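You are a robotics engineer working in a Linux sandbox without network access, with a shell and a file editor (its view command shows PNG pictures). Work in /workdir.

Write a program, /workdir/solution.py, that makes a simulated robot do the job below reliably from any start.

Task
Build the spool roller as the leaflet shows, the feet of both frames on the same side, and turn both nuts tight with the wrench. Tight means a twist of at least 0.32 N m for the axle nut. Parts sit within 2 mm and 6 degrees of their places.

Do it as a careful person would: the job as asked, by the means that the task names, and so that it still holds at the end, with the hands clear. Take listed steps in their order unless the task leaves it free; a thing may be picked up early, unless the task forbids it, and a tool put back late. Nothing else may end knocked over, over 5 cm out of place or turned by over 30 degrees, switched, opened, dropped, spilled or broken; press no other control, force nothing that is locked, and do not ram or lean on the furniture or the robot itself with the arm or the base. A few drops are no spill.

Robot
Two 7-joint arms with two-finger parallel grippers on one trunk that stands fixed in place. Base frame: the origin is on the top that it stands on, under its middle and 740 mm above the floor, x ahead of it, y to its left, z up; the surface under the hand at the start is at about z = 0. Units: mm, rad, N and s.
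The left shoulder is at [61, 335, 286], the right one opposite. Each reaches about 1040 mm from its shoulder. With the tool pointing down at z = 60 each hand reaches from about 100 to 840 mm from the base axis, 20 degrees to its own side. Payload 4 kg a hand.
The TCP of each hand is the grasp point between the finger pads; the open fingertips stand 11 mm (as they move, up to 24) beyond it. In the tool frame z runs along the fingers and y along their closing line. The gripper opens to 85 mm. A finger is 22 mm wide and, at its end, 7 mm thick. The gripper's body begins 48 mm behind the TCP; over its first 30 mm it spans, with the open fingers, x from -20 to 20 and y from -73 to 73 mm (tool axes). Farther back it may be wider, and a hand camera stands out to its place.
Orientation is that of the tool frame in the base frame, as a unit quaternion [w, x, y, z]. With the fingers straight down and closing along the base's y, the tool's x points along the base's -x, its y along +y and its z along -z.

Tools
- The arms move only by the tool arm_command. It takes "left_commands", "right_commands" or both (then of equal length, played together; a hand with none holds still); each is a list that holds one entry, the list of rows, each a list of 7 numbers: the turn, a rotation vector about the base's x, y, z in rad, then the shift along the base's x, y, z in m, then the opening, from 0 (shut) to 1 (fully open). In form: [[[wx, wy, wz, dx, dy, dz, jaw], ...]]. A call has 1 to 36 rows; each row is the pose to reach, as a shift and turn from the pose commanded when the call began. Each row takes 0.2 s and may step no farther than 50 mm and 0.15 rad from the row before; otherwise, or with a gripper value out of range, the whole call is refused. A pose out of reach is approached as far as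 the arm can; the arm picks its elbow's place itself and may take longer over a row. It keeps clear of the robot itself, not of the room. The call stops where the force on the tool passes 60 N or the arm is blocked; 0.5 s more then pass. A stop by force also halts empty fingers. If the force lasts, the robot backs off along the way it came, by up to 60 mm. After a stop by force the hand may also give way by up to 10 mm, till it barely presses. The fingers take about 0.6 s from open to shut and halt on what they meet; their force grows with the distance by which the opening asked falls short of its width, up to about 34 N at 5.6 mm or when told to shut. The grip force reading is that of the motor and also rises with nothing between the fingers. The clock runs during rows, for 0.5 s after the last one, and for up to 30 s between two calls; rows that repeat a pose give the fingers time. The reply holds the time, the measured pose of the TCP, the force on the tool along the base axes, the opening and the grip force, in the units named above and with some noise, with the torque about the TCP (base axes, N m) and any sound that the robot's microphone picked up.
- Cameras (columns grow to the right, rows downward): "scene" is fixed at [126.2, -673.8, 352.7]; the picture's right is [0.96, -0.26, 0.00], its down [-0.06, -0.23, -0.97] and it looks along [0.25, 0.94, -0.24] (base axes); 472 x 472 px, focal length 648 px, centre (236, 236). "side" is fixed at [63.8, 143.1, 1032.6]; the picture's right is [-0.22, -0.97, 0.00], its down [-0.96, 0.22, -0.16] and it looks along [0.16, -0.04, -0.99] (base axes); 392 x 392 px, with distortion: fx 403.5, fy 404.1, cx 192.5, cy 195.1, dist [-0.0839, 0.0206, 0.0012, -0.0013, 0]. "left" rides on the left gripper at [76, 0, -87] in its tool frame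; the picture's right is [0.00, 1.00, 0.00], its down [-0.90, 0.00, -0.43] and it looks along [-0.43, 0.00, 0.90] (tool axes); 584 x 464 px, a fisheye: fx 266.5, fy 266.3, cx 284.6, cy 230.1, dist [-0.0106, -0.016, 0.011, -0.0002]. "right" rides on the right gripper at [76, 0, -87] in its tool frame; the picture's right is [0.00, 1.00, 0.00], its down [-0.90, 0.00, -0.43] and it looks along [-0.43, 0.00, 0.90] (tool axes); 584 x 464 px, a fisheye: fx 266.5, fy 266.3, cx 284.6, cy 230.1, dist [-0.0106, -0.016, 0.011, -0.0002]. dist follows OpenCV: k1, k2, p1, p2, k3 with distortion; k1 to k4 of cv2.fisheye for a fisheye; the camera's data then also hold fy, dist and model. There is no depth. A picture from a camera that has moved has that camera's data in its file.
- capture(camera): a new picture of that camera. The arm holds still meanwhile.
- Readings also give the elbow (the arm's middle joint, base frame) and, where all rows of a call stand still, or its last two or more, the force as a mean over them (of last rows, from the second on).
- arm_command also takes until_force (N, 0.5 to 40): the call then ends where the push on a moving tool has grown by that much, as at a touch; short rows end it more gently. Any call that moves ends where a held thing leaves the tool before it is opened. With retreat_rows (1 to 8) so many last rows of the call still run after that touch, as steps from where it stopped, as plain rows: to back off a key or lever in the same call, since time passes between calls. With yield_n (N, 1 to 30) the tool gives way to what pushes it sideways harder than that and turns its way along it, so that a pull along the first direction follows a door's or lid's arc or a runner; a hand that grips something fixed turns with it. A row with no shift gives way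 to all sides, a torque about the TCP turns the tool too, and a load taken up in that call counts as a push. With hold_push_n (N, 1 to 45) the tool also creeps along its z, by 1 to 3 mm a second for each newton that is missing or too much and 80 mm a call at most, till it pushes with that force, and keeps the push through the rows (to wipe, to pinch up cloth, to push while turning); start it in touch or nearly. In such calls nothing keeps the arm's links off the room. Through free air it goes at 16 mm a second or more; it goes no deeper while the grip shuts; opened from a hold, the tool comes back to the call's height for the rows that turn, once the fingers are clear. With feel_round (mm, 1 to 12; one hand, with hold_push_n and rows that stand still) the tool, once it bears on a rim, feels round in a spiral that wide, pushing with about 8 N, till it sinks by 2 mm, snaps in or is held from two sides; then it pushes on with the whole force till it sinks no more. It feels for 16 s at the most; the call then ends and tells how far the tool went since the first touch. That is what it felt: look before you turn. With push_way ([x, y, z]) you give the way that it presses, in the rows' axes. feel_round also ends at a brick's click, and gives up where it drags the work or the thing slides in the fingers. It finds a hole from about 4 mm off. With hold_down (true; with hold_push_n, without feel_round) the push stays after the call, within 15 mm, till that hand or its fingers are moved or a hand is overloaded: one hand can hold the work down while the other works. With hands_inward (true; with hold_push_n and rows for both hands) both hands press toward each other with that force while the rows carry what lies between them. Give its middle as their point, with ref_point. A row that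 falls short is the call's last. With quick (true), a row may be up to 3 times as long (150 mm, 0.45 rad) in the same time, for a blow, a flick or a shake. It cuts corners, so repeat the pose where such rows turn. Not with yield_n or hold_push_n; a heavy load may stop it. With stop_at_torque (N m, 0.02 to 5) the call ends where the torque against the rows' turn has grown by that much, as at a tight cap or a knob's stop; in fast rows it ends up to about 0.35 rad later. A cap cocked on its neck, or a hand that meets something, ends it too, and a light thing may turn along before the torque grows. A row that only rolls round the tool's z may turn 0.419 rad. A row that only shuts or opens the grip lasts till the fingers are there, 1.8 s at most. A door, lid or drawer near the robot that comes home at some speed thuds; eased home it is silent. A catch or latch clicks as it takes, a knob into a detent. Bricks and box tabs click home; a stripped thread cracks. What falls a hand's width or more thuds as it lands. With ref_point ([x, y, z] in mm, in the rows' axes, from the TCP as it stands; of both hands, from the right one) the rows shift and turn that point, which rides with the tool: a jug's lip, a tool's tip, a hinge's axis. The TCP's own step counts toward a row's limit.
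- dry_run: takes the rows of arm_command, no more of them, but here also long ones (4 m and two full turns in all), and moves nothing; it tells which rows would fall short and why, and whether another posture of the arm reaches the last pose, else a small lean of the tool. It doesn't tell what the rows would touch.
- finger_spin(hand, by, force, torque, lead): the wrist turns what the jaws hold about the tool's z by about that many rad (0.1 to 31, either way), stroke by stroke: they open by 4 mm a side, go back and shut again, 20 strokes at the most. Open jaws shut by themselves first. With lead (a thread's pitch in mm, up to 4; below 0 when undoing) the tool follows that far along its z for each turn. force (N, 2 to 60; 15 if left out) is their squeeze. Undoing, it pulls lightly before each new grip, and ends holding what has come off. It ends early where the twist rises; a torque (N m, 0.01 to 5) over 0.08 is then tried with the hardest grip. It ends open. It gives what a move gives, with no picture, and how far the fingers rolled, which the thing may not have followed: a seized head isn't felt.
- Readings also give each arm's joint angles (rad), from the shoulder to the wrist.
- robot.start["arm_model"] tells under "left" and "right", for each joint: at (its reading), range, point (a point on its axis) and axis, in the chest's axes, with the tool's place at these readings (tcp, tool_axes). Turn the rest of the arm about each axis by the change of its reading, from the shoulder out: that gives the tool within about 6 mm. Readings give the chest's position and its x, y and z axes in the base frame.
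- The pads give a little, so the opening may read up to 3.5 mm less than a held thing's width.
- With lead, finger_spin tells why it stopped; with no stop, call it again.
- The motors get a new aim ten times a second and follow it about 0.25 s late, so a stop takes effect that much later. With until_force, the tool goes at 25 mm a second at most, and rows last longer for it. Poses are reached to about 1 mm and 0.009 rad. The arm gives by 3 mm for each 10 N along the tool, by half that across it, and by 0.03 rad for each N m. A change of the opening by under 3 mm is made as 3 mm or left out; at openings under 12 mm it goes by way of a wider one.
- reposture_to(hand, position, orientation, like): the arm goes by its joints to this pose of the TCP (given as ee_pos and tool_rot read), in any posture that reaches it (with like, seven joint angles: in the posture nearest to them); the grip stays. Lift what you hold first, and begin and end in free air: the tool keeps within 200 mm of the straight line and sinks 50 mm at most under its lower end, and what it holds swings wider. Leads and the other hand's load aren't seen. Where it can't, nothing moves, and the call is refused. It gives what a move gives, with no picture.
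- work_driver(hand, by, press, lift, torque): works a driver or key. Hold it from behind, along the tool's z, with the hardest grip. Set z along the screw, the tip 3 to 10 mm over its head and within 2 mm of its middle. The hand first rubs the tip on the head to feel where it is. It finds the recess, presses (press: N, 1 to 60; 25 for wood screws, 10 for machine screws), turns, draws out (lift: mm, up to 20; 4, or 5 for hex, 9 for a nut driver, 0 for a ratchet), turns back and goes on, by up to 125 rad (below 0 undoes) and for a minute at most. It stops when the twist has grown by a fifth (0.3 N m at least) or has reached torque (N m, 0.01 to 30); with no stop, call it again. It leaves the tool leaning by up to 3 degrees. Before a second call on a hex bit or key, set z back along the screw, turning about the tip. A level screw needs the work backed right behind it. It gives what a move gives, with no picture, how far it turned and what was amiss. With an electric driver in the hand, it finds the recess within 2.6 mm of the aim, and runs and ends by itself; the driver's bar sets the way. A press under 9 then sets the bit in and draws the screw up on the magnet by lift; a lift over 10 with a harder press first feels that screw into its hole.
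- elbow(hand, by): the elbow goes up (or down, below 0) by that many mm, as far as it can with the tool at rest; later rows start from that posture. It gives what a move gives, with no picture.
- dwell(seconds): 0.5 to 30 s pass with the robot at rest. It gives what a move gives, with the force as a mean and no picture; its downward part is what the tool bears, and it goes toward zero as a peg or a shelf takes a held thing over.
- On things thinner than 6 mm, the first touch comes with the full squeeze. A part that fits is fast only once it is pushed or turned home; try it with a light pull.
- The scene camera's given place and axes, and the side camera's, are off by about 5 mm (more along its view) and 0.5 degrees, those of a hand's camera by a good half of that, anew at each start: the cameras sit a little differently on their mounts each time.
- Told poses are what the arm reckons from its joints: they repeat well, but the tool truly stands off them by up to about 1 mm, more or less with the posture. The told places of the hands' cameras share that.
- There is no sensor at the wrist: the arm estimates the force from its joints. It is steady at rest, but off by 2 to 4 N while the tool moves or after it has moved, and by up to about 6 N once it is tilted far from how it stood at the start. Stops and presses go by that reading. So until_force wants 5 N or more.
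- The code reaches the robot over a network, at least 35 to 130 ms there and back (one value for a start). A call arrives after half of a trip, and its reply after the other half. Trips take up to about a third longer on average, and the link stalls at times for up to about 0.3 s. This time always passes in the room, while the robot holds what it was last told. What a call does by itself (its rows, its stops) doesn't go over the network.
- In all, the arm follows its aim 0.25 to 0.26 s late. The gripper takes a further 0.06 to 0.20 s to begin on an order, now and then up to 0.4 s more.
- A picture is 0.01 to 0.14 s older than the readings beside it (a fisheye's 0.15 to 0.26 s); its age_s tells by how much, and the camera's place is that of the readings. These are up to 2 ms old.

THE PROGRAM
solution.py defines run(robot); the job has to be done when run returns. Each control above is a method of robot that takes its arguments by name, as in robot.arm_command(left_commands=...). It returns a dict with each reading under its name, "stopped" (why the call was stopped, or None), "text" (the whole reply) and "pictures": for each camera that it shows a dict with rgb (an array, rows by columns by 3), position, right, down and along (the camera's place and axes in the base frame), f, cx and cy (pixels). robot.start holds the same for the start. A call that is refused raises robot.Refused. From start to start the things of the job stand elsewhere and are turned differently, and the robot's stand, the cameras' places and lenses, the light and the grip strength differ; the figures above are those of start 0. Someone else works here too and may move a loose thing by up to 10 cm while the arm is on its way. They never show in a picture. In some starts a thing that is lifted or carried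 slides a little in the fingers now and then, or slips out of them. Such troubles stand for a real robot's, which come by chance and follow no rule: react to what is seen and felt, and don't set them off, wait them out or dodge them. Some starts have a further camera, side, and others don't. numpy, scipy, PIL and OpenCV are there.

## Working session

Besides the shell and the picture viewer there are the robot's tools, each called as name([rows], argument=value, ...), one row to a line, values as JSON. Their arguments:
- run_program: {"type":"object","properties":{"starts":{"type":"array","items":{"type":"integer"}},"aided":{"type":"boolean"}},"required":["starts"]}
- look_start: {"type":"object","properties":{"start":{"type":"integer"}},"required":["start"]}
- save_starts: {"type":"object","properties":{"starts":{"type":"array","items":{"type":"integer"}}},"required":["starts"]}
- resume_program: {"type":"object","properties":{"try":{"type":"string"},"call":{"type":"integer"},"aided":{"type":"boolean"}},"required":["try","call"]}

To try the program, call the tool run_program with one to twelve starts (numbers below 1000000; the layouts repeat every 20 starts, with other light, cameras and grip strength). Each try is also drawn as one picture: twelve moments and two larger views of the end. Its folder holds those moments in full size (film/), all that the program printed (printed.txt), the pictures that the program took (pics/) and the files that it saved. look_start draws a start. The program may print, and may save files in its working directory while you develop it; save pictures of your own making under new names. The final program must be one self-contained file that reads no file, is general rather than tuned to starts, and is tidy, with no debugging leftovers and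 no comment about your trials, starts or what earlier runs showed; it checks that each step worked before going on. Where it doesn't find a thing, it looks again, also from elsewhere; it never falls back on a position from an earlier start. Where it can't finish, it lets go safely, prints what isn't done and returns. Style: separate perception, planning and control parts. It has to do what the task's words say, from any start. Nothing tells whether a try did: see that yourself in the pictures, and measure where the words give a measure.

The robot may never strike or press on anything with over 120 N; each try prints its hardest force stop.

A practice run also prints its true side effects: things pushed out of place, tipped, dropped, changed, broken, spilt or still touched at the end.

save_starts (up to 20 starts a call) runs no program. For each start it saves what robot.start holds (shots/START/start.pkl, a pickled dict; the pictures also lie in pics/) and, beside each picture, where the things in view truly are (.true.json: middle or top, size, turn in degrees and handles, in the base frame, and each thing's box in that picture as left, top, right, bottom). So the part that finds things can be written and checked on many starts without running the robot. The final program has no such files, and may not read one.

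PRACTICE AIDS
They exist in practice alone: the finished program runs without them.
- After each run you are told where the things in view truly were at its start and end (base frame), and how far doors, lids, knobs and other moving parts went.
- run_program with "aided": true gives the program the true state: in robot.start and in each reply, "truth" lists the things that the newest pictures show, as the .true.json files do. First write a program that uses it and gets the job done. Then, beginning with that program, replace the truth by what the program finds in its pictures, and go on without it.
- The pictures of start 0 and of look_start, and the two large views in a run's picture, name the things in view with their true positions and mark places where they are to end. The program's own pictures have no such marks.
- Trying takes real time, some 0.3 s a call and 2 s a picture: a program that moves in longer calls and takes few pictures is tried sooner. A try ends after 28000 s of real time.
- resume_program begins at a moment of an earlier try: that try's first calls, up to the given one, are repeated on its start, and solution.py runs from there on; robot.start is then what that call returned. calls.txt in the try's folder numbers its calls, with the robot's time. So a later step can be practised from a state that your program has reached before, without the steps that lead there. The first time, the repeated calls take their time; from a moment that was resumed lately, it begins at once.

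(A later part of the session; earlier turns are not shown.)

```bash
cd /workdir; ls; wc -l src/*.py dev/z_dev.py dev/mock.py
```

```text
__pycache__
build.sh
dev
pics
runs
shots
solution.py
src
src_v1
src_v2
src_v3
src_v3b
start0
summ.py
   282 src/a_geometry.py
   545 src/b_perception.py
   467 src/c_planning.py
   142 src/d_control.py
   591 src/e_job.py
    99 dev/z_dev.py
   193 dev/mock.py
  2319 total
```

```bash
cd /workdir; cat src/e_job.py | head -420
```

```text
# ======================================================================================
# The job
# ======================================================================================

TRIES = 7
SEATED = 2.5            # a part counts as on its seat when it is seen no higher than this
FELT_SEATED = 1.6       # or when it is felt no higher than this
PUSH_OPENINGS = {SPACER: 10.0, BEARING: 11.0, ROLLER: 23.0, SIDE_FRAME: 0.0, NUT: 11.0}
PUSH_FORCE = 38.0
PUSH_TILT = 34 * DEG    # leaning so, the fingertips reach down an axle that is longer than they are
JAW_LIFT = 1.5          # the spanner's jaw goes so far above the nut's middle, to be clear of the frame
TIGHT = 0.6             # N m; well over what the task asks, as the twist is felt only roughly
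OVERVIEWS = [(400, -170, 340), (400, -20, 340), (400, 130, 340)]
STATIONS = [(x, -25, 312) for x in (-250, -90, 80, 220)]        # places for the camera, in the board's axes
FAR_STATIONS = [(-380, -60, 330), (-200, -170, 330), (60, -170, 330), (330, -110, 330), (330, 90, 330),
                (60, 110, 330), (-200, 110, 330)]
PROBES = np.vstack([np.zeros((1, 3)), circle(1.3, 6)[[0, 3, 1, 4, 2, 5]], circle(2.6, 10)])


class Job:
    def __init__(self, robot):
        self.scene = Scene()
        self.arms = [Arm(robot, side) for side in ("right", "left")]
        self.planner = Planner(self.scene, self.arms)
        self.grasp = None       # by which the working arm holds its part
        self.tight = []         # the nuts that the spanner has been turned on far enough

    # ---------------------------------------------------------------- getting about

    def travel(self, goal, opening=None):
        arm = self.arm
        route = self.planner.route(arm, goal, arm.width if opening is None else opening)
        if opening is not None:
            if arm.place[2] < TRAVEL_FLOOR + 15:        # the fingers keep their opening till they are clear
                top = max(k for k, pose in enumerate(route) if k == 0 or apart(pose.place, arm.place) < 0.5)
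                arm.move(route[:top + 1])
                route = route[top:]
            arm.opening = opening
        try:
            arm.move(route)
        except Trouble:
            self.planner.shunned.append(goal)
            raise

    def rest(self, arm):
        goal = arm.limb.rest()
        if self.scene.frame:
            arm.move(self.planner.route(arm, goal, arm.width))
        else:
            lifted = arm.pose.at(max(arm.place[2], OVERVIEWS[0][2]))
            arm.move(line(arm.pose, lifted) + arm.limb.swing(lifted, arm.roll, goal))
        arm.resting = True

    def use(self, arm):
        for other in self.arms:
            if other is not arm and not other.resting:
                self.rest(other)
        self.arm, arm.resting = arm, False
        if self.scene.frame and not arm.calibrated:
            self.calibrate([])

    def look_from(self, eye, arms, yaw=None):
        arm, pose = self.planner.lookout(arms, eye, yaw)
        self.use(arm)
        self.travel(pose, None if arm.held else FULLY_OPEN)
        return arm.look()

    def station(self, place):
        return at_height(self.scene.board.to_world(place), place[2])

    # ---------------------------------------------------------------- finding things

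    def survey(self):
        """Finds the board, the leaflet and the parts."""
        arm, scene, views = self.arm, self.scene, []
        self.use(arm)
        arm.opening = FULLY_OPEN
        arm.go(arm.pose.at(max(arm.place[2], OVERVIEWS[0][2])), ROW_SHIFT)
        for roll, higher in ((320 * DEG, 0), (250 * DEG, 90), (160 * DEG, 90)):
            for place in sorted(np.array(OVERVIEWS) + higher * UP, key=lambda place: apart(place, arm.place)):
                arm.move(arm.limb.swing(arm.pose, arm.roll, Pose(place, heading(place - arm.limb.shoulder) + roll)))
                views.append(arm.look())
            if scene.find_frame(views):
                break
        else:
            raise Trouble("the axle frame was not found")
        scene.leaflet = find_leaflet(views, scene.board)
        for kind in (ROLLER, SIDE_FRAME):
            scene.find_parts(kind, views)
        stations = self.calibrate(views)
        scene.leaflet = find_leaflet(views[-3:] + stations, scene.board) or scene.leaflet
        scene.loose = []
        for kind in (ROLLER, SIDE_FRAME, BEARING, SPANNER, NUT, SPACER):
            scene.find_parts(kind, stations)

    def calibrate(self, views):
        """Looks along the board and at the frame from all sides to learn how the camera sits; gives the former views."""
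        arm, scene = self.arm, self.scene
        arm.calibrated = True
        eyes = [self.station(place) for place in STATIONS]
        eyes = eyes if apart(eyes[0], arm.place) < apart(eyes[-1], arm.place) else eyes[::-1]
        stations = [self.look_from(eye, [arm], scene.board.yaw + np.pi / 2) for eye in eyes]
        views = views + stations
        rolls = [(5.6, 165, 0), (4.2, 200, 40), (2.7, 165, 0), (1.3, 200, 30)]
        for roll, z, aside in rolls if arm.roll > np.pi else rolls[::-1]:
            yaw = heading(scene.frame.place - arm.limb.shoulder) + roll
            self.travel(Pose(at_height(scene.frame.place + aside * way(yaw), z), yaw))
            views.append(arm.look())
        frame, board = calibrate(arm.mount, views, [scene.frame, scene.board], scene.bodies()[2:])
        scene.move_frame(frame)
        scene.board = board
        return stations

    def look_for(self, kind, count, stations, near, facing=np.pi / 2):
        """Looks from these stations, the nearest first, till so many loose parts of a kind are known."""
        scene = self.scene
        for eye in sorted(map(self.station, stations), key=lambda eye: apart(eye, near)):
            if len(scene.parts(kind)) < count:
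                view = self.look_from(eye, self.arms, scene.board.yaw + facing)
                scene.follow_rollers(view)
                scene.find_parts(kind, [view])

    def find_part(self, kind, near):
        """The loose part of a kind that is nearest to a place; where none is known, the hands look about for one."""
        scene = self.scene
        self.look_for(kind, 1, STATIONS, near)
        self.look_for(kind, 1, FAR_STATIONS, near)
        if not scene.parts(kind):
            scene.emptied = []
            self.look_for(kind, 1, STATIONS + FAR_STATIONS, near, -np.pi / 2)
        if not scene.parts(kind):
            raise Trouble(f"no {kind.name} was found")
        return min(scene.parts(kind), key=lambda part: apart(part.place, near))

    def find_frame_again(self):
        for higher in (0, 80):
            if self.scene.find_frame([self.look_from(self.station((x, -25, 330 + higher)), [self.arm]) for x in (-70, 70)]):
                return
        raise Trouble("the axle frame is not to be seen")

    def inspect(self, seat):
        """How far above its seat a part sits on the axle, or None if there is none."""
        scene, arm = self.scene, self.arm
        if seat.kind is NUT:
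            return self.feel_nut(seat)
        for aside in (None, 70 * DEG, 70 * DEG):
            place = seat.carried_by(scene.frame).place
            if aside is None and apart(arm.place, place) < 15 and apart(arm.pose.to_world(CAMERA_PLACE), place) > 60:
                view = arm.look()
            else:
                yaw = arm.pose.yaw + (aside or 0)
                view = self.look_from(at_height(place - 95 * way(yaw), 252), [arm], yaw)
            height = scene.height_over(seat, view) if scene.refit_frame(view, [seat.carried_by(scene.frame)]) else None
            if height is not None:
                return height
        return None

    def feel_nut(self, seat):
        """The same for a nut, which does not show well on the frame: the fingertips touch it, astride the axle."""
        arm, goal = self.planner.spinning(seat.carried_by(self.scene.frame).place + NUT.height / 2 * UP)
        self.reach_over(arm, goal, PUSH_OPENINGS[NUT])
        arm.touch(goal.shifted(-5 * UP), 6, 18)
        height = arm.place[2] - goal.place[2]
        self.leave_push()
        return height if height > -3 else None

    # ---------------------------------------------------------------- taking and laying down

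    def take(self, kind, near, seat=None):
        """Takes the part of a kind that is nearest to a place, after a fresh look at it from above."""
        scene, planner = self.scene, self.planner
        for _ in range(6):
            part = self.find_part(kind, near)
            near, grasp = part.place, planner.grasp(part, seat and seat.carried_by(scene.frame))
            self.use(grasp.arm)
            self.travel(planner.over(grasp), opening_for(grasp.width))
            view = self.arm.look()
            scene.follow_rollers(view)
            part = scene.look_again(part, view)
            if part is None:
                planner.shunned.append(grasp.pose)
                continue
            near, grasp = part.place, planner.grasp(part, seat and seat.carried_by(scene.frame))
            pose = self.arm.pose
            if grasp.arm is self.arm and apart(grasp.pose.place, pose.place) < 12 \
                    and np.hypot(wrap(grasp.pose.yaw - pose.yaw), grasp.pose.tilt - pose.tilt) < 20 * DEG:
                return self.pick(part, grasp)
        raise Trouble(f"the {kind.name} could not be taken")

    def fetch(self, kind, seat):
        """Takes a part so that it can go on its seat; one that lies badly is first put in a better place."""
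        near = seat.carried_by(self.scene.frame).place      # a part that fell close by must go before it is built over
        self.look_for(kind, self.scene.due(kind), STATIONS, near)
        for _ in range(5):
            self.take(kind, near, seat)
            if self.grasp.direct:
                return
            self.lay_down()
            near = self.arm.place
        raise Trouble(f"the {kind.name} could not be stood up")

    def make_room(self, place):
        """Moves a roller away that crowds this place; else forgets the part there, so that it is looked for anew."""
        scene = self.scene
        if any(1 < apart(roller.place, place) < 130 for roller in scene.parts(ROLLER)):
            self.take(ROLLER, place)
            self.lay_down()
        else:
            scene.loose = [part for part in scene.loose if apart(part.place, place) > 1]

    def pick(self, part, grasp):
        arm = self.arm
        arm.opening = opening_for(grasp.width)
        arm.go(grasp.pose.at(arm.place[2]))
        arm.touch(grasp.pose, 10, 3)
        if arm.place[2] < grasp.pose.place[2] + 3:
            arm.grip(0)
            if -3.5 < arm.width - grasp.width < 2.5 or (arm.width > 5 and not part.upright):
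                gripped = squared_up(part, arm.pose.yaw, arm.width) if part.kind is SPACER and not part.upright else part
                arm.held = gripped.within(arm.pose)
                arm.held.place[1] = grasp.held.place[1]
                self.grasp = replace(grasp, held=arm.held, width=grasp.width if part.upright else arm.width)
                self.scene.take(part)
                arm.rise(16, 8)
                return
            arm.release()
        self.planner.shunned.append(grasp.pose)
        self.scene.loose.remove(part)
        raise Trouble(f"the fingers missed the {part.kind.name}")

    def lay_down(self):
        pose, part = self.planner.laying_down(self.grasp)
        self.put(pose, part)

    def put(self, pose, part):
        """Lowers the held part till it touches, near this pose, and lets it go."""
        arm = self.arm
        self.travel(pose.at(pose.place[2] + LOOK_FLOOR - BOARD_TOP))
        arm.touch(pose.shifted(-2 * UP), 6)
        if arm.place[2] > pose.place[2] + 12:
            self.planner.shunned.append(pose)
            raise Trouble(f"something is in the way of the {part.kind.name}")
        arm.release()
        self.scene.loose.append(part)
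        arm.rise(45, 12)

    # ---------------------------------------------------------------- mounting

    def hover(self, seat):
        """Holds the part over the axles, looks at both, and gives the pose that has it on its seat."""
        arm, scene = self.arm, self.scene
        for _ in range(2):
            goal = self.planner.seating(self.grasp, seat.carried_by(scene.frame))
            self.travel(self.sunk(goal, AXLE_TIP - TRAVEL_FLOOR))
            view = arm.look()
            if scene.refit_frame(view, [arm.held.carried_by(view.hand[0])]):
                arm.held = scene.in_hand(arm.held, view)
                target = seat.carried_by(scene.frame)
                turn_by = wrap(target.yaw - arm.held.carried_by(goal).yaw) * (seat.kind is SIDE_FRAME)
                return Pose.putting(arm.held.place, target.place, goal.yaw + turn_by, goal.tilt)
            self.find_frame_again()
        raise Trouble("the axle frame is not where it was")

    def depth(self, pose):
        """How far below the axles' tips the held part reaches at this pose."""
        return AXLE_TIP - pose.to_world(self.arm.held.place)[2] + self.arm.held.kind.height / 2

    def sunk(self, pose, depth):
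        return pose.shifted((self.depth(pose) - depth) * UP)

    def feel_for(self, goal, below):
        """Lowers the held part to a pose, trying round about till it gets so far below; gives that pose, or None."""
        arm = self.arm
        for probe in PROBES:
            trial = goal.shifted(turn_z(goal.yaw) @ probe)
            arm.go(trial.shifted(6 * UP))
            arm.go(trial.shifted(3 * UP))       # the felt force jumps as the arm turns from rising to sinking
            arm.touch(trial.shifted(-(below + 4) * UP), 7, 7)
            if arm.place[2] < goal.place[2] - below:
                return trial
            arm.rise(3)
        return None

    def feel_tip(self, on_tip):
        """Touches the axle's tip with the held part's rim; gives the pose at the height that this proves."""
        arm, aside = self.arm, on_tip.shifted(4.5 * on_tip.axes[:, 1])
        arm.go(aside.shifted(4 * UP))
        if not arm.touch(aside.shifted(-6 * UP), 7, 10):
            raise Trouble(f"the {arm.held.kind.name} did not meet the axle")
        on_tip = on_tip.at(arm.place[2])
        arm.rise(3)
        return on_tip

    def thread_on(self, seat):
        """Puts the held part on its axle and lets it go there."""
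        arm, kind = self.arm, seat.kind
        goal = self.hover(seat)
        on_tip = self.sunk(goal, 0)
        start = self.feel_for(self.feel_tip(on_tip), 0.8) if kind in (BEARING, NUT) else self.feel_for(on_tip, 7)
        if kind is BEARING:         # it grips the axle, maybe unfelt: the fingers only start it, and never draw it back
            if start is None:
                arm.go(on_tip.at(arm.place[2]))
            arm.press(arm.aimed if start else on_tip, 20)
        elif start is None:
            raise Trouble(f"the {kind.name} does not go on the axle")
        elif kind is NUT:           # one long stroke starts it on the thread
            arm.nudge(-1.3 * UP)
            arm.spin(arm.roll - UNWOUND)
        else:
            goal = start.at(goal.place[2])
            arm.touch(goal.at(max(goal.place[2] - 4, LOWEST_OVER_AXLE)), 8, 10)
            if kind is ROLLER and arm.place[2] > goal.place[2] + 3.5:
                arm.rise(3)
                if self.feel_for(goal.shifted(6 * UP), 2.5) is None:
                    raise Trouble("the roller does not go on its bearing")
        arm.release()
        self.clear_axle()

    def clear_axle(self):
        arm = self.arm
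        arm.rise(max(TRAVEL_FLOOR - arm.pose.lowest(hand_points(0, round(arm.width))[0]), 0), 25)

    def reach_over(self, arm, goal, opening):
        """Brings the fingertips over an axle, straight above a pose."""
        self.use(arm)
        self.travel(goal.shifted((TRAVEL_FLOOR - goal.lowest(hand_points(0, round(opening))[0])) * UP), opening)

    def run_down(self, seat, height):
        """Spins a nut down from so high till it is snug."""
        part = seat.carried_by(self.scene.frame)
        for _ in range(5):
            arm, goal = self.planner.spinning(part.place + (height - 1.2) * UP)
            self.reach_over(arm, goal, opening_for(NUT.width))
            arm.touch(goal, 10, 0)
            snug = arm.spin_down(2 * np.pi * max(height, 0) / THREAD_PITCH + 4)
            self.leave_push()
            height = self.feel_nut(seat)
            if height is None:
                raise Trouble("the nut is not on its thread")
            if snug and height < FELT_SEATED + 0.5:
                return
        raise Trouble("the nut does not go down to the frame")

    def push(self, goal, force, height):
        """Pushes a part from so high down to a hard stop at this pose; tells how far above that it stayed."""
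        height = self.arm.press(goal, force, height)
        if height > 1 and force == PUSH_FORCE:      # a tight fit: go on from a load that is already there
            self.arm.nudge(-6 * UP)
            height = self.arm.press(goal, force, height)
        return height

    def push_home(self, seat, height):
        """Pushes a part down with the fingertips astride the axle; tells how far above its seat it was felt to stay."""
        part = seat.carried_by(self.scene.frame)
        opening, top = PUSH_OPENINGS[seat.kind], part.place + part.kind.height / 2 * UP
        force = PUSH_FORCE if seat.kind is BEARING else 15
        short = max(LOWEST_OVER_AXLE - finger_reach(opening) - top[2], 0)       # by which an upright hand falls short
        if not short or height > short + 25:
            arm, goal = self.planner.pushing(top + short * UP, opening, 0)
            tip = goal.shifted((AXLE_TIP - top[2] - short) * UP)
            proud = top[2] + height - AXLE_TIP
            self.reach_over(arm, goal, 0 if proud > -3 else opening)
            if proud > -3:      # shut fingers bring it level with the tip
                self.push(tip, force, proud)
                arm.go(tip.shifted(4 * UP))
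                arm.grip(opening)
                height -= proud
            arm.go(tip.shifted(2.5 * UP))
            height = short + (arm.press(goal, force, height - short, False) if short else self.push(goal, force, height))
            self.leave_push()
        if short and height <= short + 25:
            arm, goal = self.planner.pushing(top, opening, PUSH_TILT)
            self.reach_over(arm, goal, opening + 12)
            arm.go(goal.shifted((height + 14) * UP))
            arm.grip(opening)
            height = self.push(goal, force, height)
            self.leave_push()
        return height

    def leave_push(self):
        """The fingers open first: under load they may have folded in on the axle."""
        self.arm.grip(min(self.arm.width + 12, FULLY_OPEN))
        self.clear_axle()

    def centre_roller(self, seat):
        """Pinches the top of a roller from two sides, which sets it straight round its axle."""
        top = at_height(seat.carried_by(self.scene.frame).place, 86)
        for yaw in self.scene.frame.yaw + np.array([45, 135]) * DEG:
            arm, goal = self.planner.pinching(top, ROLLER.width, yaw)
            self.reach_over(arm, goal, ROLLER.width + 16)
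            arm.touch(goal, 10, 0)
            arm.grip(0)
            arm.release()
            self.clear_axle()

    def send_home(self, seat, height):
        """Gets a part that is on the axle, so high over its seat, down onto it."""
        if seat.kind is NUT:
            self.run_down(seat, height)
        elif seat.kind in (BEARING, ROLLER) or height > SEATED:
            height = self.push_home(seat, height)
            if FELT_SEATED < height < 9 and seat.kind in (BEARING, ROLLER) and seat.place[2] > 40:
                self.centre_roller(seat)
                height = self.push_home(seat, height)
            if not -2.5 < height < FELT_SEATED:
                raise Trouble(f"the {seat.kind.name} is not down on its seat")

    def mount(self, seat):
        """Gets one part onto its seat, whatever comes between."""
        height = None
        for _ in range(TRIES):
            if height is None:
                if not self.attempt(self.fetch, seat.kind, seat):
                    continue
                started = self.attempt(self.thread_on, seat)
                height = self.inspect(seat)
                if height is None and started and seat.kind is BEARING:     # it may sit askew on the tip
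                    self.attempt(self.push_home, seat, AXLE_TIP + BEARING.height - seat.carried_by(self.scene.frame).place[2])
                    height = self.inspect(seat)
```

```bash
cd /workdir; sed -n 420,600p src/e_job.py; cat src/d_control.py
```

```text
                    height = self.inspect(seat)
            if height is not None:
                if self.attempt(self.send_home, seat, height):
                    self.scene.mounted.append(seat)
                    return
                height = self.inspect(seat)
        raise Trouble(f"a {seat.kind.name} could not be mounted")

    def attempt(self, step, *arguments):
        """Tells whether a step worked; if not, the hand is free again."""
        try:
            step(*arguments)
            return True
        except Trouble as trouble:
            self.recover(trouble)
            return False

    def recover(self, trouble):
        print(f"Trying again: {trouble}.")
        for _ in range(3):
            try:
                self.free_hand()
                if isinstance(trouble, NoRoom) and trouble.place is not None:
                    self.make_room(trouble.place)
                return
            except Trouble as further:
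                print(f"Trying again: {further}.")
        raise trouble

    def free_hand(self):
        if self.arm.held:
            self.lay_down()
        else:
            self.arm.release()
            self.clear_axle()

    # ---------------------------------------------------------------- tightening

    @staticmethod
    def jaw_seat(nut):
        """The spanner with its jaw on a nut."""
        return replace(nut, kind=SPANNER, place=nut.place + JAW_LIFT * UP)

    def jaw_pose(self, nut, back, aside=0.0):
        """The pose that has the jaw so far short of a nut, and open along the nut's x."""
        held, tilt = self.arm.held, self.grasp.pose.tilt
        yaw = nut.yaw - held.carried_by(Pose(nut.place, 0, tilt)).yaw
        return Pose.putting(held.place, nut.to_world([-back, aside, JAW_LIFT]), yaw, tilt)

    def look_at_jaw(self):
        """A view, and the spanner as it shows there."""
        view = self.arm.look()
        self.arm.held = self.scene.in_hand(self.arm.held, view)
        return view, self.arm.held.carried_by(view.hand[0])

    def line_up(self, seat):
        """Holds the jaw over the way onto a nut, square to its flats; gives the side frame and, in its axes, the nut."""
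        scene = self.scene
        for _ in range(6):
            on = self.planner.seating(self.grasp, self.jaw_seat(seat).carried_by(scene.frame))
            approach = self.grasp.held.carried_by(on).yaw
            self.travel(self.sunk(on.shifted(-JAW_CLEAR * way(approach)), AXLE_TIP - TRAVEL_FLOOR - SAG[SPANNER]))
            view, jaw = self.look_at_jaw()
            if np.linalg.norm(self.arm.held.place - self.grasp.held.place) > 4.5:
                raise Trouble("the spanner has moved in the fingers")
            if not scene.refit_frame(view, [jaw]):
                self.find_frame_again()
                continue
            nut, top = nut_on_frame(seat.carried_by(scene.frame), view, [jaw]), scene.follow_top(view, [jaw])
            if nut is None or top.score < 0.45:
                self.planner.shunned.append(on)
                continue
            askew = wrap(nut.yaw - approach, FLAT)
            seat.axes = turn_z(nut.yaw - scene.frame.yaw)
            if abs(askew) < 5 * DEG:
                return top, replace(nut, axes=turn_z(approach + askew)).within(top)
        raise Trouble("the nut's flats could not be made out")

    def follow_nut(self, top, nut, back):
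        """The side frame as it is seen now, and whether the nut on it is so far out in front of the jaw."""
        view, jaw = self.look_at_jaw()
        top = self.scene.follow_top(view, [jaw], top)
        miss = jaw.to_local(nut.carried_by(top).place) - [back, 0, -JAW_LIFT]
        return top, top.score > 0.4 and np.all(abs(miss) < [2.2, 2.2, 3.2])

    def slide_on(self, top, nut, aside):
        """Slides the jaw onto a nut, watching that the work is not pushed away instead; tells whether it went on."""
        arm = self.arm
        arm.go(self.jaw_pose(nut.carried_by(top), JAW_CLEAR), 6)
        top, _ = self.follow_nut(top, nut, JAW_CLEAR)
        stations = {back: self.jaw_pose(nut.carried_by(top), back, aside) for back in (17, 11, 6, 0.8)}
        arm.go(stations.pop(17))
        for back, pose in stations.items():
            arm.follow(line(arm.aimed, pose, 1.4), until_force=10)
            if not self.follow_nut(top, nut, back)[1]:
                self.planner.shunned.append(pose)
                return False
        return True

    def stroke(self, top, nut):
        """Pulls the spanner till the nut is tight or the stroke ends, and eases off; tells whether it is tight."""
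        arm, start, pivot, step = self.arm, self.arm.aimed, nut.carried_by(top).place, 0.025
        free = np.mean([arm.twist_at(start) for _ in range(3)])
        twists, seen, tight = [0.0, 0.0], top, False
        for count, angle in enumerate(np.arange(step, STROKE, step)):
            twists.append(arm.twist_at(start.turned(-angle, pivot)) - free)
            tight = np.mean(twists[-3:]) > TIGHT or twists[-1] > 1.25 * TIGHT
            if tight or count % 4 == 3:
                seen, on_nut = self.follow_nut(seen, nut, 0.8)
                dragged = wrap(top.yaw - seen.yaw) > 3.5 * DEG      # the board takes no more twist than this
                if tight or dragged or not on_nut:
                    tight = (tight and on_nut) or (dragged and np.mean(twists[-3:]) > 0.75 * TIGHT)
                    break
        arm.twist_at(start.turned(0.045 + 0.05 * twists[-1] - angle, pivot))
        return tight

    def tighten(self, seat):
        """Turns a nut with the spanner's jaw, stroke by stroke, till it is tight."""
        arm = self.arm
        for aside in (0, 0.5, -0.5) * 4:
            top, nut = self.line_up(seat)
            tight = self.slide_on(top, nut, aside) and self.stroke(top, nut)
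            self.tight += [seat] * bool(tight)
            arm.move(line(arm.aimed, arm.aimed.shifted(-JAW_CLEAR * way(arm.held.carried_by(arm.pose).yaw)), 3))
            if tight:
                return
        raise Trouble("the nut did not get tight")

    def tighten_both(self):
        """Tightens the nuts that are not tight yet, and sees to it that the spanner is put away."""
        nuts = [part for part in self.scene.mounted if part.kind is NUT and part not in self.tight]
        if nuts:
            self.fetch(SPANNER, self.jaw_seat(nuts[0]))
        elif not self.scene.parts(SPANNER):
            self.take(SPANNER, self.arm.place)
        for nut in nuts:
            self.tighten(nut)
        if self.arm.held:
            self.lay_down()

    # ---------------------------------------------------------------- all of it

    def build(self):
        self.survey()
        for kind, z, places in STEPS:
            for x in places:
                self.mount(self.scene.seat(kind, z, x))
        if not any(self.attempt(self.tighten_both) for _ in range(TRIES)):
            raise Trouble("the work with the spanner could not be finished")

    def withdraw(self):
        """Lets go of what the hand still holds and takes the arms out of the way."""
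        for _ in range(3):
            try:
                if self.arm.held:
                    self.lay_down()
                for arm in self.arms:
                    if not arm.resting:
                        self.rest(arm)
                return
            except (Trouble, self.arm.robot.Refused) as trouble:
                print(f"While withdrawing: {trouble}.")


def run(robot):
    job = Job(robot)
    try:
        job.build()
        print("The spool roller is built and both nuts are tight.")
    except (Trouble, robot.Refused) as trouble:
        print(f"Not done: {trouble}.")
    job.withdraw()
# ======================================================================================
# Control
# ======================================================================================

FULLY_OPEN = 85.0
ROLL_ROW = 0.4      # a row that only rolls the tool may turn it this far
GIVE = 0.75         # the most that the arm yields to a push from below, for each N
DRAG_GIVE = 12.0    # how far it yields while it pushes a bearing along an axle
WIND_UP = 0.03      # how far it yields to a twist, for each N m
SPIN_SQUEEZE = 10.0
SPIN_TWIST = 0.06   # the fingers only run a nut down; it is for the spanner to tighten it
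DRIFT = 0.33        # as it yields, the tool moves away from the shoulder by this share of that


class Arm:
    """One arm with its gripper and its camera."""

    def __init__(self, robot, side):
        self.robot, self.side = robot, side
        self.limb = Limb(robot.start["arm_model"][side], robot.start["chest position"])
        self.read(robot.start)
        self.mount = Mount(robot.start["pictures"][side], self.place, self.axes)
        self.aim, self.aim_axes = self.place, self.axes     # as last commanded: rows count from there
        self.opening = min(self.width, FULLY_OPEN)          # as last asked
        self.held = None                                    # the part between the fingers, in the tool frame
        self.resting = self.calibrated = False

    def read(self, reply):
        def reading(name):
            return np.array(reply[f"{self.side}_{name}"], float)
        self.place, self.width = reading("ee_pos"), float(reading("gripper_width"))
        self.axes = Rotation.from_quat(np.roll(reading("tool_rot"), -1)).as_matrix()
        self.force, self.torque = reading("wrist_force"), reading("wrist_torque")
        self.roll = np.pi + reading("joint angles")[6] * (1 if self.side == "right" else -1)
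        self.stopped = reply.get("stopped")

    @property
    def pose(self):
        return Pose.of(self.place, self.axes)

    @property
    def aimed(self):
        return Pose.of(self.aim, self.aim_axes)

    def correct_aim(self, share=1.0):
        """Moves the reckoned aim by this share toward the measured pose."""
        self.aim = self.aim + share * (self.place - self.aim)
        self.aim_axes = turn(share * turn_vector(self.axes @ self.aim_axes.T)) @ self.aim_axes

    def play(self, rows, **options):
        """Plays rows of a turn and a shift, both counted from the aim."""
        listed = [[*map(float, spin), *(float(d) / 1000 for d in shift), self.opening / FULLY_OPEN] for spin, shift in rows]
        self.read(self.robot.arm_command(**{f"{self.side}_commands": [listed]}, **options))
        self.aim, self.aim_axes = self.aim + rows[-1][1], turn(rows[-1][0]) @ self.aim_axes
        if self.stopped:
            self.correct_aim()
        if self.held and self.width < 4:
            name, self.held = self.held.kind.name, None
            raise Trouble(f"the {name} slipped out of the fingers")

    def follow(self, poses, **options):
        """Moves through poses, one for each row; tells whether it was stopped on the way."""
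        while poses:
            rows = [np.array([turn_vector(pose.axes @ self.aim_axes.T), pose.place - self.aim]) for pose in poses[:33]]
            rows = list(itertools.takewhile(lambda row: np.linalg.norm(row[0]) < 2.9, rows))
            lead_in = int(np.max(np.linalg.norm(rows[0], axis=1) / [0.145, 48])) + 1
            self.play([rows[0] * k / lead_in for k in range(1, lead_in)] + rows, **options)
            if self.stopped:
                return True
            if not options and np.linalg.norm(self.place - self.aim) > 15:
                self.correct_aim()
                raise Trouble(f"the {self.side} arm fell short of its pose")
            poses = poses[len(rows):]
        return False

    def move(self, poses):
        """Moves through poses in free air."""
        if self.follow(poses + poses[-1:]):
            raise Trouble(f"the {self.side} arm met something on its way")
        self.correct_aim(0.3 if np.linalg.norm(self.place - self.aim) < 1.5 else 1.0)

    def go(self, goal, step=12.0):
        for _ in range(2):
            self.move(line(self.pose, goal, step))
            if np.linalg.norm(self.place - goal.place) < 1.5:
                return

    def rise(self, by, step=20.0):
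        self.go(self.aimed.at(self.place[2] + by), step)

    def touch(self, goal, force, gentle=6.0):
        """Goes down toward a pose, slowly over its last stretch, till it meets that force; tells whether it did."""
        start = self.aimed
        slow = goal.shifted(np.clip(start.place[2] - goal.place[2], 0, gentle) * UP)
        fast = line(start, slow, 5) if start.place[2] > slow.place[2] + 0.5 else []
        return self.follow(fast + line(fast[-1] if fast else start, goal, 1.6), until_force=force)

    def press(self, goal, force, touch=0.0, stop=True):
        """Pushes something from so far above a pose straight down; tells how far above that pose it got.

        With a hard stop there, the rows lead on beyond it till the force is reached."""
        heights = np.r_[np.arange(150, 0, -5), np.arange(0, -(GIVE * force + 3) * stop - 1, -2.5)]
        heights = heights[heights < self.aim[2] - goal.place[2] - 1]
        gives = np.clip(touch - heights, 0, DRAG_GIVE) + np.maximum(-heights - DRAG_GIVE, 0)
        inward = DRIFT * unit(at_height(self.limb.shoulder - goal.place, 0))
        if not self.follow([goal.shifted(z * UP + give * inward) for z, give in zip(heights, gives)], until_force=force):
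            self.follow([goal.at(self.place[2])] * 2, until_force=force)
        return self.place[2] - goal.place[2]

    def nudge(self, shift):
        self.play([(np.zeros(3), shift)])

    def grip(self, opening):
        self.opening = float(opening)
        self.nudge(np.zeros(3))

    def release(self):
        self.held = None
        self.grip(opening_for(self.width))

    def spin(self, angle):
        """Rolls the upright tool, clockwise as seen from above."""
        count = int(abs(angle) / ROLL_ROW) + 1
        self.play([(-UP * angle * k / count, np.zeros(3)) for k in [*range(1, count + 1), count]])

    def spin_down(self, angle):
        """Turns a nut down its thread stroke by stroke; tells whether it got snug on the way."""
        self.read(self.robot.finger_spin(hand=self.side, by=float(min(angle, 31)), force=SPIN_SQUEEZE,
                                         torque=SPIN_TWIST, lead=THREAD_PITCH))
        self.correct_aim()
        self.opening = min(self.width, FULLY_OPEN)
        return any(words in (self.stopped or "") for words in ("twist", "too hard"))

    def twist_at(self, pose):
        """Goes to a pose close by; gives the twist against turning clockwise, in N m, by the torque and by the lag."""
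        self.follow([pose] * 2)
        return (self.torque[2] + wrap(self.pose.yaw - self.aimed.yaw) / WIND_UP) / 2

    def look(self):
        self.read(self.robot.dwell(seconds=0.5))
        picture = self.robot.capture(camera=self.side)["pictures"][self.side]
        return View(picture, self.place, self.width, self.mount)
```

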